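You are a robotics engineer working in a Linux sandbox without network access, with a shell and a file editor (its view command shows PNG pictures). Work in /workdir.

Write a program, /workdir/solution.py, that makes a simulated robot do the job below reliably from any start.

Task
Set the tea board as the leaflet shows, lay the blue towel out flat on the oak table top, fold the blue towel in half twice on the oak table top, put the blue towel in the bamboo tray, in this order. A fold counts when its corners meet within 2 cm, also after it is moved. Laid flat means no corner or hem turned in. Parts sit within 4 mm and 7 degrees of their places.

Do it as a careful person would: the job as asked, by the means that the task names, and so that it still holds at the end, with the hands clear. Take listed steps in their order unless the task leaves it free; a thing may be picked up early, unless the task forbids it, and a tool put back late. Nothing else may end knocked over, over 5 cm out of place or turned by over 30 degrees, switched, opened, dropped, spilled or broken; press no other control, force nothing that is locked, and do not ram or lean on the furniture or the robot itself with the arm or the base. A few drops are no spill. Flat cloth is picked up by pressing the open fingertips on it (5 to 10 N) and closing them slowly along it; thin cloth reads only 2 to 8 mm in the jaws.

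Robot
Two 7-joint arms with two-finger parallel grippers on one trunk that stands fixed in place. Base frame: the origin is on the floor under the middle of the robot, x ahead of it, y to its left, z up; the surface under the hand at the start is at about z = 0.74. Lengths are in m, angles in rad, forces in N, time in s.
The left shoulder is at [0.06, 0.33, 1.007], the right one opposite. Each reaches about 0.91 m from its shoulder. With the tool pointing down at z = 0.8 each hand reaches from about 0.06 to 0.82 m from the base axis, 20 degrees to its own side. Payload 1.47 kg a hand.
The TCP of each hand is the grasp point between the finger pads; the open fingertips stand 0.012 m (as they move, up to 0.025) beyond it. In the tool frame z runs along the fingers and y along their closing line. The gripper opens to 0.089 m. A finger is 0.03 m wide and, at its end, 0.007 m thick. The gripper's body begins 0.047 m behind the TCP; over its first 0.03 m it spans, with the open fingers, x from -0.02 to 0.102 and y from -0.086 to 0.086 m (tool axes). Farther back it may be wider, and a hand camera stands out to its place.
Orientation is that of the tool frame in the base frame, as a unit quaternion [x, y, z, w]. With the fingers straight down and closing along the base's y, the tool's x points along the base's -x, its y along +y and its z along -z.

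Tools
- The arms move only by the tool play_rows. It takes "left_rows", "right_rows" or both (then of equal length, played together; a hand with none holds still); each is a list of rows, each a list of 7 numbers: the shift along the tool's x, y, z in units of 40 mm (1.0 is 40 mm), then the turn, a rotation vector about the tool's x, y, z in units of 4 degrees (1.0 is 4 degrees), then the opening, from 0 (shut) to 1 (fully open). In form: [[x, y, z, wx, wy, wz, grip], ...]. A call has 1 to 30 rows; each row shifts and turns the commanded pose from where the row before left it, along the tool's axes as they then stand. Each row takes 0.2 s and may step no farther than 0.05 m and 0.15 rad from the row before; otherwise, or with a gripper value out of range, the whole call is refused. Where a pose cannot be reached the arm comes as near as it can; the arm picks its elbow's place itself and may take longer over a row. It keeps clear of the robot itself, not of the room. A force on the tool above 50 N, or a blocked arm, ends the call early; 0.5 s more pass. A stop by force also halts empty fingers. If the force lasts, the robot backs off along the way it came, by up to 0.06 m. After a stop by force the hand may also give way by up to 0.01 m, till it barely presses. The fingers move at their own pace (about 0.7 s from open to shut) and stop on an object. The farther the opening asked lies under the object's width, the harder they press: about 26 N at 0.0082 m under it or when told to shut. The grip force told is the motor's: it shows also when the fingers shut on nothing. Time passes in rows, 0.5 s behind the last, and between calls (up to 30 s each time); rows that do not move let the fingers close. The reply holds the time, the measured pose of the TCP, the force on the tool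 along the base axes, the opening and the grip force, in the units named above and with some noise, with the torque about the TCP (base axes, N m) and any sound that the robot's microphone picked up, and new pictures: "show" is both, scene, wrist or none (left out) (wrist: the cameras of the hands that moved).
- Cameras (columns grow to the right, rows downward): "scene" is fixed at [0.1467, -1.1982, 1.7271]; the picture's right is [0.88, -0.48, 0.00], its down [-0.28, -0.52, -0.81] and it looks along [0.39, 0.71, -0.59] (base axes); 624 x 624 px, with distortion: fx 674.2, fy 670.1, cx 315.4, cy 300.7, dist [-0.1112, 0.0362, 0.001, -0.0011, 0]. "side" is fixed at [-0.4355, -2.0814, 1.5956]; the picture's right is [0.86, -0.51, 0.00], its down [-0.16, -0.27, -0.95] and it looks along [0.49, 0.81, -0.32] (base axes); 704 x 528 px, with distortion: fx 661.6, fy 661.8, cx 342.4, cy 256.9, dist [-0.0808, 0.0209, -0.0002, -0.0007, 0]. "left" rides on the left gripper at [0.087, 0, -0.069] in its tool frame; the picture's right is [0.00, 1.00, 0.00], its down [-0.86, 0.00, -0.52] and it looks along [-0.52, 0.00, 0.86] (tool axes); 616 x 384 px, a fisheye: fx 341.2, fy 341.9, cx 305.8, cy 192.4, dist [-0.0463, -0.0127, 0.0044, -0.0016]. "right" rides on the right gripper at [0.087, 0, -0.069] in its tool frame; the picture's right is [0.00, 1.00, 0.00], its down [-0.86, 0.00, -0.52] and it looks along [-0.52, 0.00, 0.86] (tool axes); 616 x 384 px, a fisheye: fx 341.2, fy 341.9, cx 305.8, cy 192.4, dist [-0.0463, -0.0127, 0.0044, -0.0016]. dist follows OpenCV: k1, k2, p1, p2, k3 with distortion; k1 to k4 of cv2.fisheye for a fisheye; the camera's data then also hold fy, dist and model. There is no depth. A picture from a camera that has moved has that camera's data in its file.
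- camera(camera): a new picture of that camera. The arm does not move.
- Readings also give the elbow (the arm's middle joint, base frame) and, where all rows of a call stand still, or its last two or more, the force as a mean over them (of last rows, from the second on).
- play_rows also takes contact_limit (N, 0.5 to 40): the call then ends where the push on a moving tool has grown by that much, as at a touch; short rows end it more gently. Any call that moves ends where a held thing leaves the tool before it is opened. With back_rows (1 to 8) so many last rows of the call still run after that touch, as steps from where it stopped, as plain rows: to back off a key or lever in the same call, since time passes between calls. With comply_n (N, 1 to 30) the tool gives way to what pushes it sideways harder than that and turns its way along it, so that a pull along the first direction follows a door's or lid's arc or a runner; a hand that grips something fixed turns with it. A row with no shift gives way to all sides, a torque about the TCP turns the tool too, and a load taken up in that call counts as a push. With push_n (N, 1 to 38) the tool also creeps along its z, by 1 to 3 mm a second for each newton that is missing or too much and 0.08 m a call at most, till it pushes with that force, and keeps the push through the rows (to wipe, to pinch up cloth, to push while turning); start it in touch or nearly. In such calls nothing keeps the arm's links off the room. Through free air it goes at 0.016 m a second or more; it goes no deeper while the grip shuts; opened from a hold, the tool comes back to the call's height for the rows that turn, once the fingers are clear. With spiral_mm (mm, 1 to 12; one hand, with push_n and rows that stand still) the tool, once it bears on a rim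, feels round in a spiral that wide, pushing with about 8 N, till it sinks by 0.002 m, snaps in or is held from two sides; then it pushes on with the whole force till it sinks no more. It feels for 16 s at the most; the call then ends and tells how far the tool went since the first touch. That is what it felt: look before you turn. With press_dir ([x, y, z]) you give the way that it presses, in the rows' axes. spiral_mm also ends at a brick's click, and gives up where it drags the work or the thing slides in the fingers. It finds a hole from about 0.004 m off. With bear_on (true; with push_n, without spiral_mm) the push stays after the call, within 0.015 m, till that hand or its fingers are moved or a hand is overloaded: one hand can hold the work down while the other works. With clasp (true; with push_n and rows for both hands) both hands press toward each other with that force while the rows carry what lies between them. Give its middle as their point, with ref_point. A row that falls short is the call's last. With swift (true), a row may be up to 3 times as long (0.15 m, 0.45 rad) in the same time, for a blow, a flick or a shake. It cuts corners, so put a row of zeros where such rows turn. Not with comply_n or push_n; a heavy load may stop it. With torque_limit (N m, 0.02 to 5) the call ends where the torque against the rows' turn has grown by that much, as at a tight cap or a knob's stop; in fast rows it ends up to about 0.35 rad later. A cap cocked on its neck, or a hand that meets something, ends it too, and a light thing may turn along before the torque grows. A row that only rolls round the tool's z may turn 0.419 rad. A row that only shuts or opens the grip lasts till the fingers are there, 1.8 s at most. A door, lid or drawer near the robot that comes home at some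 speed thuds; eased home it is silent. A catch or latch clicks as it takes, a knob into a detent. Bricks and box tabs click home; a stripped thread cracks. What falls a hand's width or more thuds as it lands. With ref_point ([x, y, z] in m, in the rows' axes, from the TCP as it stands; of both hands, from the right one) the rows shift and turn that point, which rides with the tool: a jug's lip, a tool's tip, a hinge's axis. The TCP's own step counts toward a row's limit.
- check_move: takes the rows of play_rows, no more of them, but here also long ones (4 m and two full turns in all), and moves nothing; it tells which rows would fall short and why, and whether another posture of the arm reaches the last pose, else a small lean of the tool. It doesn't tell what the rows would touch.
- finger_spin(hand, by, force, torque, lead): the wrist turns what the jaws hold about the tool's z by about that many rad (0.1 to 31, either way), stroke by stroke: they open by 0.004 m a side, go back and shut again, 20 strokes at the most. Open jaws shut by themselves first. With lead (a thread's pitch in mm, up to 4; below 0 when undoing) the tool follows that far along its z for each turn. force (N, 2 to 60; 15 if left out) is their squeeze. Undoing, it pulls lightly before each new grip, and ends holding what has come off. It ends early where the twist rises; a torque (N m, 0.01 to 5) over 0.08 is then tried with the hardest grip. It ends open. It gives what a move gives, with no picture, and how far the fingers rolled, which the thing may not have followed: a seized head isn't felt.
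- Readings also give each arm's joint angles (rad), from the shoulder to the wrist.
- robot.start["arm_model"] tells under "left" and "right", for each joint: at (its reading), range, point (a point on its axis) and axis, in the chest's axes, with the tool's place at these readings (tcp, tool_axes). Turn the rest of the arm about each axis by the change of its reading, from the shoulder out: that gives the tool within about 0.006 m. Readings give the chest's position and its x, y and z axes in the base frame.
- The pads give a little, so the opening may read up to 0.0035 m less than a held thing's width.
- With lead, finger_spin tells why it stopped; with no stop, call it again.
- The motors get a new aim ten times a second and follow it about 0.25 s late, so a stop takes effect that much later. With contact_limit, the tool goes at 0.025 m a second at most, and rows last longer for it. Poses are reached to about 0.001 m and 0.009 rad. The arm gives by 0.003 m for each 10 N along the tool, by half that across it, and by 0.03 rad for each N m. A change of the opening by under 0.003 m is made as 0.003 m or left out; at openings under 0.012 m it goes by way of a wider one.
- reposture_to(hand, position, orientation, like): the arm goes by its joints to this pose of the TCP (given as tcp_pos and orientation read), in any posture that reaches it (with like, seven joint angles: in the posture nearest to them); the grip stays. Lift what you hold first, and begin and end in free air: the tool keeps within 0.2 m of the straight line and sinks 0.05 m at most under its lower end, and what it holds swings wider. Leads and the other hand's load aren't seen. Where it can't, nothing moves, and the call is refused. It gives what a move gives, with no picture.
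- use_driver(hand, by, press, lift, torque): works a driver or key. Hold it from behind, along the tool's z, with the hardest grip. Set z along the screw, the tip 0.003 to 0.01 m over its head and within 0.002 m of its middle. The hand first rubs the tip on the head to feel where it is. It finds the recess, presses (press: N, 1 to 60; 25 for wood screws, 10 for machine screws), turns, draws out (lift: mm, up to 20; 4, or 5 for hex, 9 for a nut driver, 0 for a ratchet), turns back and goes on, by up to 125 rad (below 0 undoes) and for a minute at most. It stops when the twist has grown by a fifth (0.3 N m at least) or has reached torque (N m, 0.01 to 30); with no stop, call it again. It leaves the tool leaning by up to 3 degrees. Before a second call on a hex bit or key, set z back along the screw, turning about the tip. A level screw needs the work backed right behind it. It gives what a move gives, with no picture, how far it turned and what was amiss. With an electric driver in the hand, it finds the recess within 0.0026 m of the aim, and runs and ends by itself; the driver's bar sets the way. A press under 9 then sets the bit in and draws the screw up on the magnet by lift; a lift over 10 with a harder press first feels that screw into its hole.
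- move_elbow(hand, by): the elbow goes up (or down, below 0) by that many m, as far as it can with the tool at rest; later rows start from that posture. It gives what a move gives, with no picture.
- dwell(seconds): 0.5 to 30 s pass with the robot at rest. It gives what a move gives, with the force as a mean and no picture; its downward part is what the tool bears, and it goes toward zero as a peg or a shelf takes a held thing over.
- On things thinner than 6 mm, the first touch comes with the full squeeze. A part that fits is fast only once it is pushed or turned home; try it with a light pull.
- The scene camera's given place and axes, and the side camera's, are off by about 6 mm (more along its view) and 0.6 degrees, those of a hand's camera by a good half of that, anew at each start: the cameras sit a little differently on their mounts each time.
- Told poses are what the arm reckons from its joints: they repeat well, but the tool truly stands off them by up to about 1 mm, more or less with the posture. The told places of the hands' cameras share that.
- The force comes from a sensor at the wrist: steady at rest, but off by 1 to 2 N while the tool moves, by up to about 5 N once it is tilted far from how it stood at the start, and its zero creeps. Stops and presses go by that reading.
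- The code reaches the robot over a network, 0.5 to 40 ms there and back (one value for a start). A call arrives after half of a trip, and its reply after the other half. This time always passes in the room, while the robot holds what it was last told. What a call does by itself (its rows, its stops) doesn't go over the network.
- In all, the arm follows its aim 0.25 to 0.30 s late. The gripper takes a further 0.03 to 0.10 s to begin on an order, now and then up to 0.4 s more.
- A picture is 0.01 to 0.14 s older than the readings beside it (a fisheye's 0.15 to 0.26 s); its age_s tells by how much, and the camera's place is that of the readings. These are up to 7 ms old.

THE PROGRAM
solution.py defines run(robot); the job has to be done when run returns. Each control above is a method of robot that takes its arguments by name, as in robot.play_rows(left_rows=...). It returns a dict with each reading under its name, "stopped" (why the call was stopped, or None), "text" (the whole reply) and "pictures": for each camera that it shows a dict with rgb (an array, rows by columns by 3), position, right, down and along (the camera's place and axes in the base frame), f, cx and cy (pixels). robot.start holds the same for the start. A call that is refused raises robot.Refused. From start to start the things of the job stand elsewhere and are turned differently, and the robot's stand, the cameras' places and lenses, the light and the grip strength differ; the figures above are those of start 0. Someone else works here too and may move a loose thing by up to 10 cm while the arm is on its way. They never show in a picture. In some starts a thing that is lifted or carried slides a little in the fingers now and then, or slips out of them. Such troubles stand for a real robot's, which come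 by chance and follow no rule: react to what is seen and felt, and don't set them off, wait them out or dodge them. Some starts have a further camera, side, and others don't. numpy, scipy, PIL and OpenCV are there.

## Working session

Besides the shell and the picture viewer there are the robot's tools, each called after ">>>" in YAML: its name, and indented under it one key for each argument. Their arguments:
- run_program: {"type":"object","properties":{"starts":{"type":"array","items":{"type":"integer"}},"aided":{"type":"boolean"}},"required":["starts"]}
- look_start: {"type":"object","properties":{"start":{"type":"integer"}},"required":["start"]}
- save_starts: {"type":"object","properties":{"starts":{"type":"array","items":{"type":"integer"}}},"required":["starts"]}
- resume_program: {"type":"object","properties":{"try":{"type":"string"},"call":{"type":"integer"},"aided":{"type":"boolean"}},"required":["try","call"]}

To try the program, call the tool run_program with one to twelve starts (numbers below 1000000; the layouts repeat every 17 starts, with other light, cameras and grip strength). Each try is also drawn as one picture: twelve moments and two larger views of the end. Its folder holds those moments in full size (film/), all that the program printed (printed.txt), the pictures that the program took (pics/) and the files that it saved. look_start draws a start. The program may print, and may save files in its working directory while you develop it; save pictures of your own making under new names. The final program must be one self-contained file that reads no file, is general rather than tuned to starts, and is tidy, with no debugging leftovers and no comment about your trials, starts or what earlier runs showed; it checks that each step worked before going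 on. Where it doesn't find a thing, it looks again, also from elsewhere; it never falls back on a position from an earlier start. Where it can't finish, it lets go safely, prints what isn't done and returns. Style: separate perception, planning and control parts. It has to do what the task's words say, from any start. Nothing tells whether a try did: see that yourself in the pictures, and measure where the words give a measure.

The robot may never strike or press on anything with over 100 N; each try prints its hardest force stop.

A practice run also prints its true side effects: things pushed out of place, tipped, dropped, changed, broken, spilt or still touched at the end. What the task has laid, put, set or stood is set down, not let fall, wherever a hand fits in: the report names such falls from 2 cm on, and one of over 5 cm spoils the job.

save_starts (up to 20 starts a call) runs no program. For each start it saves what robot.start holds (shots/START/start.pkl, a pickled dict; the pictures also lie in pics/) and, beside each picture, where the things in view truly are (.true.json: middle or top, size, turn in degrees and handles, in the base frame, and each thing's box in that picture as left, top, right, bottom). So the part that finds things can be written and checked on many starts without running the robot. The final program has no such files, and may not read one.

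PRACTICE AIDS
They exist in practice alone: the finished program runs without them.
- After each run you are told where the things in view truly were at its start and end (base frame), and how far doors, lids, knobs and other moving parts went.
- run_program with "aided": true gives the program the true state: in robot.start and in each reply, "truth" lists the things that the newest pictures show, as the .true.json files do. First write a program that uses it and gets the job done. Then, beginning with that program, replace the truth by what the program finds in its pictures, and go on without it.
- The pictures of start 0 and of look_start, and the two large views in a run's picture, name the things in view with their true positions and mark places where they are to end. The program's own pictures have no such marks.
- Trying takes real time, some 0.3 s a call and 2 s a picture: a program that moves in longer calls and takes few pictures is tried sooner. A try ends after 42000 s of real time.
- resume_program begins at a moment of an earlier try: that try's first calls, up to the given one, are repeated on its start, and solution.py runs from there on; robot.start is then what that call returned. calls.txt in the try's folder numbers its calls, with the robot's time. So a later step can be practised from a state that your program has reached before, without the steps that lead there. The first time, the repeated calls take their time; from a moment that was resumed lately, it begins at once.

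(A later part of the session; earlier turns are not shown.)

```bash
cd /workdir; cat parts/80_towel.py
```

```text
# ---------------------------------------------------------------- the job: the towel

class Towel:
    """Spreads the towel, folds it twice and lays it in the tray. The right hand does the looking."""

    LOOKOUTS = ((0.42, 0.16), (0.4, -0.2), (0.3, 0.2), (0.55, 0.1), (0.45, -0.45))
    PATIENCE = 70           # how often the towel is taken up before it is folded as it lies
    STROKES = 2

    def __init__(self, station, tea):
        self.station, self.arms, self.tea, self.z = station, station.arms, tea, station.z
        self.hands = ClothHands(station)
        self.cloth = self.tray = self.around = None
        self.place = tea.towel[:, :2].mean(0) if len(tea.towel) else np.array(self.LOOKOUTS[0])
        self.barred = []            # hands and the places that they have failed to get to
        self.spine = 0.0            # the way that the first fold faces
        self.open_side = 0.0        # and the way that the towel's own corners lie in the folded towel
        self.wall = self.stower = self.stow_yaw = None
        self.takes = self.misses = 0

    def run(self):
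        self.look()
        while True:
            self.spread()
            if self.fold_once() and self.fold_again() and self.stow():
                return
            if self.takes >= self.PATIENCE:
                raise Unfinished("the towel is not folded in the tray")
            self.loosen()

    def leeway(self, least):
        """What the checks let pass; it doubles over the last third of the patience."""
        return least * np.interp(self.takes / self.PATIENCE, (0.67, 1.0), (1.0, 2.0))

    # -- looking

    def view_of(self, place):
        """A picture from high over a place, with the left hand out of it."""
        out = place - SHOULDER["right"][:2]
        slope = 1.6 * max(0.0, norm(out) - 0.72)
        pose = looking_at(at(place - 0.07 * unit(out), self.z), 0.45, angle_of(out) - math.pi, 0.6 + slope)
        aside = np.array([0.36, np.clip(place[1] + 0.36, 0.45, 0.65), self.z + 0.28])
        self.station.travel({"right": pose, "left": Pose(aside, allowed_yaw("left", aside, self.arms.pose("left").yaw))},
                            {"right": MAX_OPENING}, rest=2, ceiling=0.15)
        view = self.station.view("right")
        self.station.table.add(view, self.z)
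        return view

    def find_tray(self):
        for place in ([] if self.tray is None else [self.tray.middle]) + [np.array(place) for place in self.LOOKOUTS]:
            found = find_tray(self.view_of(place), self.z)
            if found:
                self.tray = found
                return
        raise Unfinished("the tray was not found")

    def look(self, height=0.0):
        """Finds the towel, whose edges are at some height; the tray and the free room are brought up to date as well."""
        lookouts = iter(self.LOOKOUTS)
        for _ in range(len(self.LOOKOUTS) + 3):
            view = self.view_of(self.place)
            cloth = Cloth(view, self.z + height, self.place)
            moved, self.place = norm(cloth.middle - self.place), cloth.middle
            if cloth.whole or (cloth.found and moved < 0.02):
                break
            if not cloth.found:
                self.place = np.array(next(lookouts, self.LOOKOUTS[0]))
        if not cloth.found:
            raise Unfinished("the towel was not found")
        if self.tray is None or fit_tray(view, self.tray, self.z).quality < 0.6:
            self.tray = find_tray(view, self.z) or self.tray
        if self.tray is None:
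            self.find_tray()
        self.station.table.add_under(cloth.grid[cloth.mask][::5])
        self.tea.towel = np.zeros((0, 3))
        self.cloth = cloth
        self.around = Surroundings(self.station.table, self.tea.board, self.tray, self.tea.clutter(), self.z, self.barred)

    def still_there(self, grasp):
        """Whether the hands, over their holds, see the towel where it was."""
        radius, leeway = (0.14 if self.cloth.frame else 0.06), (0.008 if self.cloth.is_open() else 0.018)
        return all(self.cloth.moved(self.station.view(hand), hold.point, radius, self.z) < leeway
                   for hand, hold in grasp.holds.items())

    # -- handling

    def take(self, grasp):
        """Pinches the towel; if that fails, looks at it again."""
        self.takes += 1
        if not self.hands.approach(grasp):
            self.barred += [(hand, hold.point) for hand, hold in grasp.holds.items()]
        elif self.still_there(grasp):
            if self.hands.pinch(grasp):
                self.misses, self.barred = 0, []
                return True
            self.hands.let_go()
        self.misses += 1
        self.look()
        return False

    def hang_and_lay(self, grasp, lay, speed):
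        """Lays the held towel down, still holding it. True if it went as planned."""
        hands = self.hands
        if not hands.hang(lay, grasp.turn, speed):
            return False
        if len(hands.hands) == 2:
            hands.stretch(SIDE - 0.02)
        return hands.holding() == hands.hands and hands.lay_down(lay, speed)

    def put_down(self, lay):
        """Lets go of the towel, after bringing it down on the table if it is not there yet."""
        hands = self.hands
        if len(hands.holding()) == 1 < len(hands.hands):
            hands.hands = hands.holding()
            empty = OTHER[hands.hands[0]]
            self.station.travel({empty: self.station.home(empty, hands.ASIDE)})
            if hands.middle()[2] > self.z + 0.2:
                lay = plan_tip_lay(self.around, hands.hands[0]) or lay
                hands.lay_down(lay, 0.2)
        hands.set_down(lay.middle)
        self.place = lay.middle
        hands.let_go(lay.way)

    def lay_anew(self, *planners):
        """Hangs the towel up and lays it down as the first planner that finds a way says."""
        depth = 0.036 + 0.012 * (self.misses % 3)
        plan = next(filter(None, (planner(self.cloth, self.around, self.hands.yaws(), depth) for planner in planners)), None)
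        if plan is None:
            raise Unfinished("the towel lies where it cannot be taken")
        grasp, lay = plan
        if not self.take(grasp):
            return False
        self.place = lay.middle
        if not (self.hang_and_lay(grasp, lay, speed=0.2) and self.hands.tip_over(lay.way)):
            self.put_down(lay)
        self.look()
        return True

    def smooth(self, leeway):
        """Makes one stroke, as that may shift the towel; False if there is none to make."""
        for stroke in corner_strokes(self.cloth.frame, leeway):
            grasp = plan_stroke(stroke, self.around, self.hands.yaws())
            if grasp and self.hands.approach(grasp, shut=True):
                self.hands.smooth(grasp)
                self.look()
                return True
        return False

    # -- the steps

    def unfolding(self):
        """The planner for a towel in layers; each time it is asked for, it tries another side."""
        planner = partial(plan_unfold, self.open_side)
        self.open_side += 2.0
        return planner

    def spread(self):
        """Lays the towel anew until it lies open, then smooths it. Where that gets no further,
        it is hung from one tip."""
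        best, stalled, strokes = 0.0, 0.0, 0
        while not self.cloth.is_flat(self.leeway(0.0075)):
            cloth = self.cloth
            if cloth.is_open() and strokes < self.STROKES and self.smooth(self.leeway(0.0075)):
                strokes += 1
                continue
            if self.takes >= self.PATIENCE:
                raise Unfinished("the towel did not come flat")
            if not self.misses:
                stalled = 0.0 if cloth.area > best + 0.004 else stalled + np.interp(cloth.area / SIDE ** 2, (0.7, 0.9), (1.0, 0.25))
                best = max(best, cloth.area)
            planners = [plan_two_hand_spread, plan_one_hand_spread, self.unfolding()]
            if stalled >= 2 or self.misses >= 3:
                planners.insert(0, planners[1 if cloth.area > 0.55 * SIDE ** 2 or self.takes % 2 else 2])
                best, stalled = 0.0, 0.0
            if self.lay_anew(*planners):
                strokes = 0

    def loosen(self):
        """Undoes a fold that is not good enough, or moves an open towel that could not be folded where it lay."""
        unfold = self.unfolding()
        for _ in range(3):
            if self.lay_anew(plan_two_hand_spread if self.cloth.is_open() else unfold, plan_one_hand_spread, unfold):
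                return

    def fold_once(self):
        for _ in range(3):
            plan = self.cloth.is_open() and plan_first_fold(self.cloth, self.around, self.hands.yaws())
            if plan and self.take(plan[0]):
                done = self.hang_and_lay(*plan, speed=0.11)
                self.put_down(plan[1])
                self.spine, self.open_side = plan[1].way, plan[1].way + math.pi
                self.look(0.002)
                return done and self.is_folded(SIDE, SIDE / 2, 0.01)
        return False

    def fold_again(self):
        """Makes the second fold on the table, and leaves it leaning against a wall of the tray."""
        for _ in range(3):
            plan = self.is_folded(SIDE, SIDE / 2, 0.014) and plan_second_fold(self.cloth, self.spine, self.around, self.hands.yaws(), self.tray)
            if plan and self.take(plan[2]):
                grasp, lay, _, self.wall = plan
                self.stower, = grasp.holds
                done = (self.hands.shift_grip(grasp) and self.hang_and_lay(grasp, lay, speed=0.11)
                        and self.hands.draw(self.wall, self.wall.way_onto(), [FOLD_LEAN] * 3))
                yaw = self.arms.pose(self.stower).yaw
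                self.put_down(lay)
                self.place, self.stow_yaw = self.wall.foot - SIDE / 4 * heading(self.wall.way), yaw
                self.open_side = angle_of(-heading(self.wall.way) - heading(self.spine + grasp.turn))
                self.look(0.004)
                return done and self.is_folded(SIDE / 2, SIDE / 2, 0.013)
        return False

    def stow(self):
        hands, wall, hand = self.hands, self.wall, self.stower
        over = wall.scoop_pose(wall.way_under()[0] + self.z * UP, self.stow_yaw, wall.SCOOP_OPENING)
        done = self.station.travel({hand: over, OTHER[hand]: self.station.home(OTHER[hand], hands.ASIDE)},
                                   {hand: wall.SCOOP_OPENING}, rest=1, ceiling=0.15)
        if done:
            self.station.view(hand)
            done = hands.scoop(hand, wall) and hands.draw(wall, wall.way_in(), (0.7, 0.6, 0.5))
            hands.let_go(wall.way)
        self.place = self.tray.middle
        self.look(TRAY_FLOOR + 0.004)
        return done and self.is_folded(SIDE / 2, SIDE / 2, 0.009) and self.tray.beyond(self.cloth.outline).max() < 0

    def is_folded(self, length, width, leeway):
        return self.cloth.misfit(length, width) < self.leeway(leeway)
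```

```bash
cd /workdir; cat parts/75_cloth_hands.py
```

```text
# ---------------------------------------------------------------- control: hands on the towel

class ClothHands:
    """Pinches the towel with one hand or two, moves it by the fingertips and lets go of it."""

    EMPTY = 0.0007          # jaws that close to less than this hold nothing
    FIRM = 0.0013           # and to less than this, too little
    ASIDE = 0.22            # how far outward a hand waits that has nothing to do

    def __init__(self, station):
        self.station, self.arms, self.z = station, station.arms, station.z
        self.hands = []

    def tips(self, hand):
        pose = self.arms.pose(hand)
        return pose.p + TIP * pose.axes[:, 2]

    def middle(self):
        return np.mean([self.tips(hand) for hand in self.hands], axis=0)

    def yaws(self):
        return {hand: self.arms.pose(hand).yaw for hand in SHOULDER}

    def holding(self):
        return [hand for hand in self.hands if self.arms.opening(hand) > self.EMPTY]

    def approach(self, grasp, shut=False):
        """Brings the hands over their holds; a hand that has none gets out of the way."""
        poses = {hand: hold.pose(grasp.yaws[hand], self.z).shifted(0.07 * UP) for hand, hold in grasp.holds.items()}
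        openings = {hand: 0.0 if shut else hold.opening for hand, hold in grasp.holds.items()}
        if len(poses) == 1:
            other = OTHER[next(iter(poses))]
            return self.station.travel({**poses, other: self.station.home(other, self.ASIDE)}, openings, rest=1, ceiling=0.15)
        across = poses["left"].p - poses["right"].p
        more = unit(across) * max(0.0, 0.26 - norm(across)) / 2 + 0.055 * UP
        wide = {"left": poses["left"].shifted(more), "right": poses["right"].shifted(more * [-1, -1, 1])}
        return self.station.travel(wide, openings, ceiling=0.15) and \
            self.arms.move({hand: [within_reach(hand, pose)] for hand, pose in poses.items()}, speed=0.15, rest=1)

    def touch_down(self, poses):
        """Lowers the hands to poses in which the fingertips would be on the table; False if something is in the way."""
        self.hands = list(poses)
        if not self.arms.move({hand: [pose.shifted(0.028 * UP)] for hand, pose in poses.items()}, speed=0.12):
            return False
        self.arms.move({hand: [pose.shifted(0.004 * UP)] for hand, pose in poses.items()}, speed=0.025, contact_limit=8)
        return all(self.arms.pose(hand).p[2] < pose.p[2] + 0.018 for hand, pose in poses.items())

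    def pinch(self, grasp):
        """Presses the open fingertips down and shuts them slowly; True if every hand has cloth."""
        if not self.touch_down({hand: hold.pose(grasp.yaws[hand], self.z) for hand, hold in grasp.holds.items()}):
            return False
        opening = max(hold.opening for hold in grasp.holds.values())
        self.arms.jaws(dict.fromkeys(self.hands, 0.0), rows=round(opening / 0.0068), before=6, after=1, push_n=7)
        return all(self.FIRM < self.arms.opening(hand) and self.tips(hand)[2] < self.z + 0.018 for hand in self.hands)

    def shift_grip(self, grasp):
        """Lets go of a pinched ridge, which stays standing, and takes it at another place, just over the table."""
        (hand, hold), = grasp.holds.items()
        pose = hold.pose(grasp.yaws[hand], self.z)
        self.arms.jaws({hand: 0.025}, rows=2, shifts={hand: 0.004 * UP})
        self.arms.go(hand, self.arms.pose(hand).shifted(0.04 * UP), speed=0.1)
        return (self.arms.go(hand, pose.shifted(0.045 * UP), opening=hold.opening, speed=0.1, rest=1)
                and self.arms.go(hand, pose.shifted(0.006 * UP), speed=0.05)
                and self.arms.jaws({hand: 0.0}, rows=6, after=2) and self.arms.opening(hand) > self.FIRM)

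    def scoop(self, hand, wall):
        """Slips the lower finger under the spine that rests on a wall, and shuts the upper one on it."""
        self.hands, yaw = [hand], self.arms.pose(hand).yaw
        way = wall.way_under() + self.z * UP
        poses = [wall.scoop_pose(tip, yaw, wall.SCOOP_OPENING) for tip in way]
        return (self.arms.go(hand, poses[1], speed=0.08) and self.arms.go(hand, *poses[2:], speed=0.025, contact_limit=6)
                and self.arms.jaws({hand: 0.0}, rows=7, after=2, shifts={hand: wall.scoop_pose(way[-1], yaw, 0.004).p - poses[-1].p})
                and self.arms.opening(hand) > self.FIRM)

    def smooth(self, grasp):
        """Presses the shut fingertips on the cloth and opens them, which draws out a crease."""
        (hand, hold), = grasp.holds.items()
        if self.touch_down({hand: replace(hold, opening=0.0).pose(grasp.yaws[hand], self.z)}):
            self.arms.jaws({hand: hold.opening}, rows=round(hold.opening / 0.008), before=3, after=1, push_n=5)
        self.lift_off()

    def carry(self, way, turns=None, leans=None, slack=0.0, speed=0.2, **options):
        """Takes the point between the fingertips along a way; turns and leans, if given, are the
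        hands' at each stop. True if it got there with the cloth in all hands."""
        paths = {}
        for hand in self.hands:
            offset, yaw = (self.tips(hand) - self.middle())[:2], self.arms.pose(hand).yaw
            paths[hand] = [fingertips_at(hand, place + at(turned(offset - slack / 2 * unit(offset), turn), 0.0), yaw + turn, lean)
                           for place, turn, lean in zip(way, turns or [0.0] * len(way), leans or [(0, 0)] * len(way))]
        return self.arms.move(paths, speed=speed, **options) and self.holding() == self.hands

    def stretch(self, most):
        """Draws the hands apart until the cloth is taut."""
        apart = norm(self.tips("left") - self.tips("right"))
        if apart < most - 0.004:
            self.carry([self.middle()], slack=apart - most, speed=0.014, contact_limit=2.5)

    def hang(self, lay, turn, speed):
        """Lifts the cloth and turns it on the way to the start of the lay."""
        start, first = self.middle(), lay.track()[0] + self.z * UP
        high = at(lay.middle if lay.length > 0.75 * SIDE else start, first[2])
        rise = [start + 0.04 * UP, at((2 * start + high) / 3, self.z + 0.62 * (high[2] - self.z)), high]
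        shares = (0.25, 0.5, 0.75, 1.0)
        return self.carry(rise + [high + share * (first - high) for share in shares],
                          [0, 0, 0] + [share * turn for share in shares], [(0, 0)] * 6 + [lay.slant],
                          slack=0.003, speed=speed, rest=2)

    def lay_down(self, lay, speed):
        return self.carry(lay.track() + self.z * UP, leans=lay.leans(), slack=0.004, speed=speed, rest=1)

    def tip_over(self, way):
        """Lets go of an edge that was dragged along a way. It is left standing, and would be tucked
        under if pressed as it is; so the shut fingertips tip it inward first, and then draw it flat."""
        if not self.carry([at(self.middle()[:2] + 0.005 * heading(way), self.z + 0.006)], speed=0.03):
            return False
        poses = {hand: self.arms.pose(hand).shifted((self.z - self.tips(hand)[2]) * UP) for hand in self.hands}
        lines = {hand: unit(at(pose.axes[:, 1], 0.0)) for hand, pose in poses.items()}
        outs = {hand: line * np.sign(line[:2] @ heading(way)) for hand, line in lines.items()}

        def through(*stops, **options):
            self.arms.move({hand: [poses[hand].shifted(out * outs[hand] + height * UP) for out, height in stops]
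                            for hand in self.hands}, **options)

        self.arms.jaws(dict.fromkeys(self.hands, 0.03), rows=2)
        through((0.0, 0.028), (0.018, 0.028), speed=0.1)
        through((0.018, 0.028), openings=dict.fromkeys(self.hands, 0.0), rest=1)
        self.seen("released")
        through((0.017, 0.021), (-0.01, 0.006), speed=0.035, rest=1)
        self.seen("tipped")
        self.arms.jaws(dict.fromkeys(self.hands, 0.0), rows=4, before=3, push_n=4, shifts={hand: 0.022 * out for hand, out in outs.items()})
        self.lift_off()
        self.seen("flat")
        return True

    def seen(self, tag):
        pass

    def lift_off(self):
        self.arms.move({hand: [self.arms.pose(hand).shifted(0.06 * UP)] for hand in self.hands}, speed=0.1)

    def draw(self, wall, way, leans):
        """Draws the held spine along a way toward a wall of the tray, or over it."""
        return self.carry(way + self.z * UP, leans=[wall.lean(angle) for angle in leans], speed=0.08, rest=1)

    def set_down(self, place):
        """Brings held cloth down on the table as it comes, as near to a place as the arms allow."""
        for share in (1.0, 0.5, 0.0):
            here = self.middle()
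            over = here + share * (at(place, min(here[2], self.z + 0.22)) - here)
            if here[2] > self.z + 0.035 and self.holding():
                self.hands = self.holding()
                self.carry([over, at(over, self.z + 0.025)], speed=0.12)

    def let_go(self, way=None):
        """Opens the jaws and lifts them, drawing them off the cloth along a way."""
        away = np.zeros(2) if way is None else heading(way)
        self.arms.jaws(dict.fromkeys(self.hands, 0.05 if way is None else 0.03), rows=2)
        poses = {hand: self.arms.pose(hand) for hand in self.hands}
        self.arms.move({hand: [fingertips_at(hand, self.tips(hand) + by, pose.yaw, pose.lean)
                               for by in (at(0.03 * away, 0.018), at(0.035 * away, 0.07))]
                        for hand, pose in poses.items()}, speed=0.1)
        self.hands = []
```

```bash
cd /workdir; cat parts/44_cloth_plan.py
```

```text
# ---------------------------------------------------------------- planning: handling the towel

TIP = finger_reach(0.0)
NEAREST = 0.22              # that a hand on the table should come to its shoulder


@dataclass
class Hold:
    """Where the open fingertips land: to either side of a point, along a way. With a tilt the
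    hand leans, so that the finger behind bears too when it lands beside the cloth."""
    point: np.ndarray
    way: float
    opening: float
    tilt: float = 0.0

    def pose(self, yaw, z):
        pose = Pose(at(self.point, z), yaw, self.tilt * heading(self.way))
        return pose.shifted(-finger_reach(self.opening) * pose.axes[:, 2])


def edge_hold(point, inward, depth):
    """One finger lands on the table beside the outline, the other at some depth within it."""
    return Hold(point + (depth - 0.012) / 2 * heading(inward), inward, depth + 0.012, 0.03)


@dataclass
class Lay:
    """A place for cloth of some length, and the way along which the hands drag it there.
    At the end they lean by lean, with the fingers pointing back along the cloth. At first they
    lean by slant, so that one end of the lower hem touches down before the other."""
    length: float
    held: float             # of the length, in and beyond the jaws
    lean: float
    onward: float = 0.0     # how far the hands go on along the table afterward
    middle: np.ndarray = field(default_factory=lambda: np.zeros(2))
    way: float = 0.0
    slant: np.ndarray = field(default_factory=lambda: np.zeros(2))
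    merit: float = 0.0

    SLIDE = 0.075
    LEANS = (0.0, 0.0, 0.0, 0.2, 0.7, 1.0)
    SLANTS = (1.0, 1.0, 1.0, 1.0, 0.5, 0.0)

    def track(self):
        """The way of the fingertips, or of the point between them, with heights over the table.
        It sinks slowly while the lower hem touches down, so that this trails and isn't tucked under."""
        free, last = self.length - self.held, self.length / 2 - self.held
        first = last - free - self.SLIDE
        stops = ((first, free + 0.028), (first + 0.028, free), (first + 0.078, free - 0.012), (first + 0.133, free - 0.032),
                 (last - 0.025, 0.05), (last, 0.014))
        return np.array([at(self.middle + ahead * heading(self.way), height + 0.03 * share * norm(self.slant))
                         for (ahead, height), share in zip(stops, self.SLANTS)])

    def leans(self):
        return [slant * self.slant - share * self.lean * heading(self.way) for share, slant in zip(self.LEANS, self.SLANTS)]

    def across(self):
        """From the right hand to the left one."""
        side = left_of(heading(self.way))
        return side if side[1] > 0 else -side

    def ends(self, hand, hands, z):
        """Where one of the hands has its fingertips at first, and at the very last."""
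        aside = self.across() * math.copysign(SIDE / 2 - 0.03, SHOULDER[hand][1]) * (len(hands) == 2)
        return self.track()[[0, -1]] + at([aside, aside + self.onward * heading(self.way)], z)


@dataclass
class Grasp:
    """Holds for one hand or both, the yaws to take them at, and how far the hands turn afterward."""
    holds: dict
    yaws: dict
    turn: float
    merit: float


class Surroundings:
    """The bare table that the towel may lie on, the things that the hands must keep clear of,
    and the places that a hand has failed to get to."""

    def __init__(self, table, board, tray, clutter, z, barred):
        self.z, self.barred = z, barred
        rim, outs = tray.rim(41)
        self.clutter = np.vstack([clutter] + [at(rim + side * 0.003 * outs, z + TRAY_RIM) for side in (-1, 1)])
        self.inland = table.inland()
        on_board = np.all(abs(turned(MAP_GRID - board.middle[:2], -board.yaw)) < BOARD_SIZE / 2, -1)
        free = table.surface() & (self.inland > 0.005) & ~on_board & (tray.beyond(MAP_GRID) > 0.003)
        self.room = (ndimage.distance_transform_edt(free) - ndimage.distance_transform_edt(~free) - 0.5) * MAP_STEP

    def room_at(self, points):
        """How far points are from anything but bare table."""
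        return self.room[map_cells(points)]

    def inland_at(self, points):
        return self.inland[map_cells(points)]

    def is_barred(self, hand, point):
        return any(hand == other and norm(point - place) < 0.02 for other, place in self.barred)


def fingertips_at(hand, place, yaw, lean=(0.0, 0.0)):
    """The pose with the shut fingertips at a place, leaning outward if the arm needs that."""
    outward = unit(place[:2] - SHOULDER[hand][:2])
    for angle in np.arange(0.0, 1.2, 0.05):
        pose = Pose(place, yaw, np.asarray(lean) + outward * angle)
        pose = pose.shifted(-TIP * pose.axes[:, 2])
        if arm_stretch(hand, pose) < EASY_STRETCH + 0.03 * (place[2] < 0.8):
            break
    return pose


def hand_points(pose, opening):
    """Points all over a hand, as clutter for the other one."""
    shares = np.array(list(itertools.product((0, 0.5, 1), (0, 1), (0, 0.5, 1))))
    local = np.vstack([low + shares * (high - low) for low, high in hand_boxes(opening)])
    return pose.p + np.vstack([local, local * [1, -1, 1]]) @ pose.axes.T


def arms_apart(places):
    """How far the right arm stays to the right of the left hand, and the left arm to the left of the right one."""
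    gaps = []
    for hand, side in (("right", 1), ("left", -1)):
        arm, other = places[hand] - SHOULDER[hand][:2], places[OTHER[hand]] - SHOULDER[hand][:2]
        beyond = other @ unit(arm) > norm(arm)
        gaps.append(norm(other - arm) if beyond else side * other @ left_of(unit(arm)))
    return min(gaps)


def plan_lay(around, hands, lay, width, ways):
    """The lay at its best place and along the best of the ways; or None. With no width, the cloth
    hangs from a tip. It stays over the table all the while, in case it slips."""
    half, along = lay.length / 2, np.linspace(0, 1, 7)[:, None]
    edge = np.array([[half, 0], [half, width / 2], [-half, width / 2], [-half, 0]] if width else
                    [[half, 0], [half, 0.03], [-0.3 * half, 0.11], [-half, 0.02]])
    shape = np.vstack([a + along * (b - a) for a, b in zip(edge, edge[1:])])
    shape = np.vstack([shape, shape * [1, -1], shape * [1, 0]])
    slid = shape[shape[:, 0] < -0.9 * half] - [Lay.SLIDE, 0.0]
    middles = MAP_GRID[::2][around.room[::2] > 0.07]

    def merits(way):
        hung = middles[:, None] + turned(slid, way)
        room = np.hstack([around.room_at(middles[:, None] + turned(shape, way)), around.room_at(hung) + 0.03])
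        merit = (-10 * np.mean(np.maximum(0.05 - room, 0) ** 2, 1) / 0.05 - 4 * np.maximum(0.008 - room.min(1), 0)
                 - np.maximum(0.05 - around.inland_at(hung).min(1), 0) - 0.02 * abs(math.sin(way)) * (len(hands) == 2))
        for hand in SHOULDER:
            merit -= 0.5 * (np.linalg.norm(middles - SHOULDER[hand][:2], axis=1) - 0.62).clip(0)
        for hand in hands:
            ends = replace(lay, way=way).ends(hand, hands, 0.0)
            for place, limit, swing in zip(ends, (0.66 - 0.5 * (lay.length - SIDE), 0.67), (0.0, 0.2 * lay.lean)):
                reach = np.linalg.norm(middles + place[:2] + swing * heading(way) - SHOULDER[hand][:2], axis=1)
                merit -= np.maximum(reach - limit, NEAREST + swing - reach).clip(0) + 0.02 * reach / len(hands)
        return merit

    def hands_fit(placed):
        return all(max(hand_room(fingertips_at(hand, placed.ends(hand, hands, around.z)[1], placed.way + side, placed.leans()[-1]),
                                 0.04, around.clutter) for side in (-math.pi / 2, math.pi / 2)) > 0.009 for hand in hands)

    table = np.array([merits(way) for way in ways])
    ranked = zip(*np.unravel_index(np.argsort(-table, axis=None)[:3000:6], table.shape))
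    return next(filter(hands_fit, (replace(lay, middle=middles[j], way=ways[i], merit=table[i, j]) for i, j in ranked)), None)


def plan_grasp(holds, around, yaws_now, turn=0.0, lay=None):
    """The best yaws for holds, such that the hands still fit when they have turned by turn and
    stand at the end of the lay. The merit is the least room; None if there is none."""
    def options(hand):
        hold, found = holds[hand], []
        for yaw in wrap(hold.way + math.pi / 2, math.pi) + math.pi * np.arange(-3, 4):
            first = last = hold.pose(yaw, around.z)
            if lay:
                last = fingertips_at(hand, lay.ends(hand, holds, around.z)[1], yaw + turn, lay.leans()[-1])
            if wrist_allows(hand, first) and wrist_allows(hand, last) and not around.is_barred(hand, hold.point):
                room = min(3 * hand_room(first, hold.opening, around.clutter) - 0.009,
                           3 * hand_room(last, 0.04, around.clutter) - 0.009,
                           FULL_STRETCH - arm_stretch(hand, first), norm(hold.point - SHOULDER[hand][:2]) - NEAREST + 0.02)
                found.append((first, last, room))
        return found

    best = None
    for choice in itertools.product(*map(options, holds)):
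        room = min(0.03, *(room for _, _, room in choice))
        if len(choice) == 2:
            opening = max(hold.opening for hold in holds.values())
            room = min(room, *(hand_room(choice[0][k], opening, hand_points(choice[1][k], opening)) - 0.012 for k in (0, 1)))
        yaws = {hand: first.yaw for hand, (first, _, _) in zip(holds, choice)}
        merit = room - 0.0005 * sum(abs(yaws[hand] - yaws_now[hand]) for hand in holds)
        if room > 0 and (best is None or merit > best.merit):
            best = Grasp(holds, yaws, turn, merit)
    return best


# ---------------------------------------------------------------- planning: spreading the towel

INSETS = [(0.022, 1.0), (0.036, 0.7), (0.052, 0.4)]


def spread_lay(length):
    return Lay(length, 0.028, 0.0, onward=0.024)


def hold_at(cloth, index, depth):
    return edge_hold(cloth.outline[index], angle_of(cloth.inward[index]), depth)


def corner_holds(cloth, corner, side, depth):
    """Holds on one side of a corner (0 is the counterclockwise one), each with its worth."""
    inward = angle_of(corner.sides[side]) + (math.pi / 2, -math.pi / 2)[side]
    for inset, worth in INSETS:
        distances = np.linalg.norm(cloth.outline - corner.point - (inset + 0.4 * corner.missing) * corner.sides[side], axis=1)
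        index = np.argmin(distances)
        if inset < 0.03 or (distances[index] < 0.005 and cloth.inward[index] @ heading(inward) > 0.92):
            yield edge_hold(cloth.outline[index], inward, depth), worth


def hold_pairs(cloth, depth):
    """Pairs of holds as (worth, hold, hold, whether both are at corners). Hung from the two ends
    of a hem the towel comes flat; from a corner and another place it shows that corner's neighbour."""
    def is_direct(first, last):
        way = cloth.stretch(first, last)
        return len(way) * cloth.PACE < 1.15 * norm(cloth.outline[way[0]] - cloth.outline[way[-1]]) + 0.02

    straight = np.exp(-(ndimage.maximum_filter1d(abs(cloth.bends(7)), 11, mode="wrap") / 0.7) ** 2)
    for a, b in itertools.permutations(cloth.corners, 2):
        apart, direct = norm(a.point - b.point), is_direct(a.index, b.index)
        if 0.14 < apart < SIDE + 0.02:
            worth = a.chance * b.chance * (1.0 if direct else 0.55) * min(1.0, 0.2 + 3 * apart)
            for (first, x), (second, y) in itertools.product(corner_holds(cloth, a, 0, depth), corner_holds(cloth, b, 1, depth)):
                yield worth * x * y, first, second, direct and apart > SIDE - 0.04
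    for corner, side in itertools.product(cloth.corners, (0, 1)):
        for index in range(0, len(cloth.outline), 6):
            ends = (corner.index, index) if side == 0 else (index, corner.index)
            way, apart = cloth.stretch(*ends), norm(cloth.outline[index] - corner.point)
            if 0.14 < apart < SIDE and len(way) < 0.55 * len(cloth.outline):
                on_hem = cloth.hem[way].mean() * cloth.hem[index] * is_direct(*ends)
                worth = (corner.chance * straight[index] * (0.08 + 0.14 * cloth.level[index] + 1.5 * apart * on_hem)
                         * min(1.0, 0.3 / (len(way) * cloth.PACE)))
                for first, x in corner_holds(cloth, corner, side, depth):
                    yield worth * x, first, hold_at(cloth, index, depth), False


def plan_two_hand_spread(cloth, around, yaws_now, depth):
    """A grasp and a lay that drags the cloth after the hands without turning it over; or None."""
    lays, best, best_worth = {}, None, 0.015
    for worth, a, b, whole_hem in sorted(hold_pairs(cloth, depth), key=lambda pair: -pair[0])[:150]:
        for right, left in ((a, b), (b, a)):
            across = left.point - right.point
            if worth <= best_worth or unit(across)[1] < -0.35 or arms_apart({"left": left.point, "right": right.point}) < 0.115:
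                continue
            way = 0.0 if (cloth.middle - right.point) @ left_of(across) > 0 else math.pi
            if (way, whole_hem) not in lays:
                lays[way, whole_hem] = plan_lay(around, list(SHOULDER), spread_lay(SIDE if whole_hem else SIDE + 0.04), SIDE,
                                                way + np.radians(np.arange(-20, 21, 5)))
            lay = lays[way, whole_hem]
            if lay is None:
                continue
            turn = wrap(angle_of(lay.across()) - angle_of(across))
            grasp = plan_grasp({"right": right, "left": left}, around, yaws_now, turn, lay)
            merit = grasp and worth * (0.85 + 5 * grasp.merit) * (1 - 0.1 * abs(turn)) * math.exp(2 * lay.merit)
            if grasp and merit > best_worth:
                best, best_worth = (grasp, lay), merit
    return best


def plan_turn(hand, hold, facing, lay, around, yaws_now):
    """A grasp for one hand, which then turns what faces one way into the way of the lay; or None."""
    turn = wrap(lay.way - facing)
    grasps = [plan_grasp({hand: hold}, around, yaws_now, choice, lay) for choice in (turn, turn - math.copysign(2 * math.pi, turn))]
    return max(filter(None, grasps), key=lambda grasp: grasp.merit - 0.003 * abs(grasp.turn), default=None)


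def best_plan(plans):
    return max((plan for plan in plans if plan[0]), default=None,
               key=lambda plan: plan[0].merit + plan[1].merit - 0.004 * abs(plan[0].turn))


def plan_tip_lay(around, hand):
    return plan_lay(around, [hand], spread_lay(1.3 * SIDE), 0.0, np.radians(np.arange(0, 360, 15)))


def plan_hanging(holds, around, yaws_now, middle):
    """A grasp for one hand at the worthiest hold that it can take, and a lay; or None."""
    lays = {hand: plan_tip_lay(around, hand) for hand in SHOULDER}
    for _, hold in sorted(holds, key=lambda entry: -entry[0]):
        plan = best_plan((plan_turn(hand, hold, angle_of(hold.point - middle), lay, around, yaws_now), lay)
                         for hand, lay in lays.items() if lay)
        if plan:
            return plan
    return None


def plan_one_hand_spread(cloth, around, yaws_now, depth):
    """Like plan_two_hand_spread, for one hand: hung from one tip, all of the cloth comes loose."""
    holds = [(worth * (0.2 + corner.chance + max(0.0, corner.sides[0] @ corner.sides[1])), hold)
             for corner in cloth.corners for side in (0, 1) for hold, worth in corner_holds(cloth, corner, side, depth)]
    holds += [(0.1 * cloth.level[index], hold_at(cloth, index, depth)) for index in range(0, len(cloth.outline), 12)]
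    return plan_hanging(holds, around, yaws_now, cloth.middle)


def plan_unfold(open_side, cloth, around, yaws_now, opening):
    """The same for a towel that lies in layers, which are thought to be loose toward open_side.
    A small pinch on top of them takes only the uppermost."""
    holds = [(unit(corner.point - cloth.middle) @ heading(open_side),
              Hold(corner.point + 0.042 * unit(corner.sides.sum(0)), angle_of(side), opening))
             for corner in cloth.corners for side in corner.sides]
    holds += [(-1.0, Hold(cloth.middle + 0.01 * way, angle_of(way), opening)) for way in spokes(6)]
    return plan_hanging(holds, around, yaws_now, cloth.middle)


def corner_strokes(frame, leeway):
    """Strokes out along the diagonal at the corners that look short."""
    inwards = [unit(frame.corners.mean(0) - corner) for corner in frame.corners]
    return [Hold(corner + 0.048 * inward, angle_of(inward), 0.08)
            for corner, inward, gap in zip(frame.corners, inwards, frame.gaps) if gap > leeway]


def plan_stroke(stroke, around, yaws_now):
    grasps = [plan_grasp({hand: stroke}, around, yaws_now) for hand in SHOULDER]
    return max(filter(None, grasps), default=None,
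               key=lambda grasp: grasp.merit - 0.05 * norm(stroke.point - SHOULDER[next(iter(grasp.holds))][:2]))


# ---------------------------------------------------------------- planning: folding and stowing
# The towel is folded by pinching up its middle line: the halves hang side by side and are laid down together.

FOLD_LEAN = 0.6
SECOND = [0.075]


def plan_first_fold(cloth, around, yaws_now):
    """A grasp on both ends of a middle line of the flat towel, and a lay; or None."""
    lay = plan_lay(around, list(SHOULDER), Lay(SIDE / 2, 0.028, FOLD_LEAN), SIDE, np.radians(np.arange(-20, 21, 5)))
    plans = []
    for edge in (0, 1) if lay else ():
        lines = [cloth.frame.between(edge, share) for share in (0.085, 0.915)]
        right, left = sorted((Hold(cloth.halfway(a, b), angle_of(b - a), 0.044) for a, b in lines),
                             key=lambda hold: hold.point[1])
        if arms_apart({"left": left.point, "right": right.point}) > 0.13:
            turn = wrap(angle_of(lay.across()) - angle_of(left.point - right.point))
            plans.append((plan_grasp({"right": right, "left": left}, around, yaws_now, turn, lay), lay))
    return best_plan(plans)


@dataclass
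class Wall:
    """A side of the tray: the middle of its outer foot, and the way from there into the tray.
    The folded towel's spine is rested on it, so that a finger gets under all four layers."""
    foot: np.ndarray
    way: float

    SHORT = 0.05            # how far before the wall the fold is laid flat
    HELD = 0.021            # how much of the spine is in the jaws
    SCOOP_LEAN, SCOOP_OPENING = 0.7, 0.06

    def places(self, *stops):
        """Places by how far they are past the wall and over the table."""
        return np.array([at(self.foot + past * heading(self.way), height) for past, height in stops])

    def lean(self, angle):
        return -angle * heading(self.way)

    def lay(self, slant=np.zeros(2)):
        middle = self.foot - (self.SHORT + SIDE / 4) * heading(self.way)
        return Lay(SIDE / 2, self.HELD, FOLD_LEAN, middle=middle, way=self.way, slant=slant)

    def way_onto(self):
        """The fingertips' way from the end of the lay onto the rim."""
        return self.places((-0.03, TRAY_RIM + 0.014), (0.0, TRAY_RIM + 0.014), (0.005, TRAY_RIM + 0.008))

    def way_in(self):
        """The fingertips' way from the rim to where the towel lies in the middle of the tray."""
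        end = TRAY_HALF + 0.005 + SIDE / 4 - self.HELD
        return self.places((0.02, 0.05), (end - 0.025, 0.05), (end, TRAY_FLOOR + 0.016))

    def scoop_pose(self, tip, yaw, opening):
        """The leaning hand with the inner edge of its lower fingertip at a place."""
        pose = Pose(tip, yaw, self.lean(self.SCOOP_LEAN))
        across = at(-heading(self.way) * math.cos(self.SCOOP_LEAN), math.sin(self.SCOOP_LEAN))
        return pose.shifted(opening / 2 * across - finger_reach(opening) * pose.axes[:, 2])

    def way_under(self):
        """The lower fingertip's way down into the tray, under the spine and up with it."""
        return self.places((0.065, 0.07), (0.052, 0.022), (0.05, 0.013), (0.022, 0.013), (0.012, 0.02), (0.005, 0.029))


def tray_walls(tray):
    return [Wall(tray.middle - (TRAY_HALF + 0.0025) * heading(way), way) for way in tray.yaw + np.arange(4) * math.pi / 2]


def wall_merit(wall, hand, around):
    """Zero if there is room to lay the towel before a wall, and the arm reaches all the way."""
    lay = wall.lay()
    shape = turned(plane_grid((-SIDE / 4 - 0.03, -SIDE / 4), (SIDE / 4, SIDE / 4 + 0.001), SIDE / 12).reshape(-1, 2), wall.way)
    room = min(around.room_at(lay.middle + shape).min() - 0.008, around.room_at(lay.track()[1]) + 0.02,
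               around.inland_at(lay.track()[0]) - 0.03)
    reaches = [norm(place[:2] + swing * heading(wall.way) - SHOULDER[hand][:2])
               for place, swing in ((lay.track()[0], 0.0), (wall.foot, 0.16), (wall.way_in()[-1], 0.13))]
    return 4 * min(room, 0.0) + min(0.0, 0.68 - max(reaches)) + min(0.0, min(reaches) - 0.27)


def plan_second_fold(cloth, spine, around, yaws_now, tray):
    """Two grasps for one hand across the middle of the once folded towel, a lay and the wall that
    it leads to; or None. The first fold is the edge that faces the way spine. There both layers
    must rise together, so the first grasp raises a ridge from there, and the second one takes it."""
    frame = cloth.frame
    edge = (frame.facing(spine) + 3) % 4
    lines = [frame.between(edge, 1 - inset / frame.sides[edge]) for inset in (0.018, SECOND[0])]
    ridge, hold = (Hold(cloth.halfway(a, b), angle_of(b - a), opening) for (a, b), opening in zip(lines, (0.072, 0.05)))
    plans = []
    for wall, hand, side in itertools.product(tray_walls(tray), SHOULDER, (0.0, math.pi)):
        merit = wall_merit(wall, hand, around)
        grasp = merit > -0.15 and plan_turn(hand, hold, hold.way + side, wall.lay(), around, yaws_now)
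        first = grasp and plan_grasp({hand: ridge}, around, grasp.yaws)
        if first:
            lay = wall.lay(0.2 * turned(unit(hold.point - ridge.point), grasp.turn))
            plans.append((grasp, replace(lay, merit=merit + first.merit), first, wall))
    return best_plan(plans)
```

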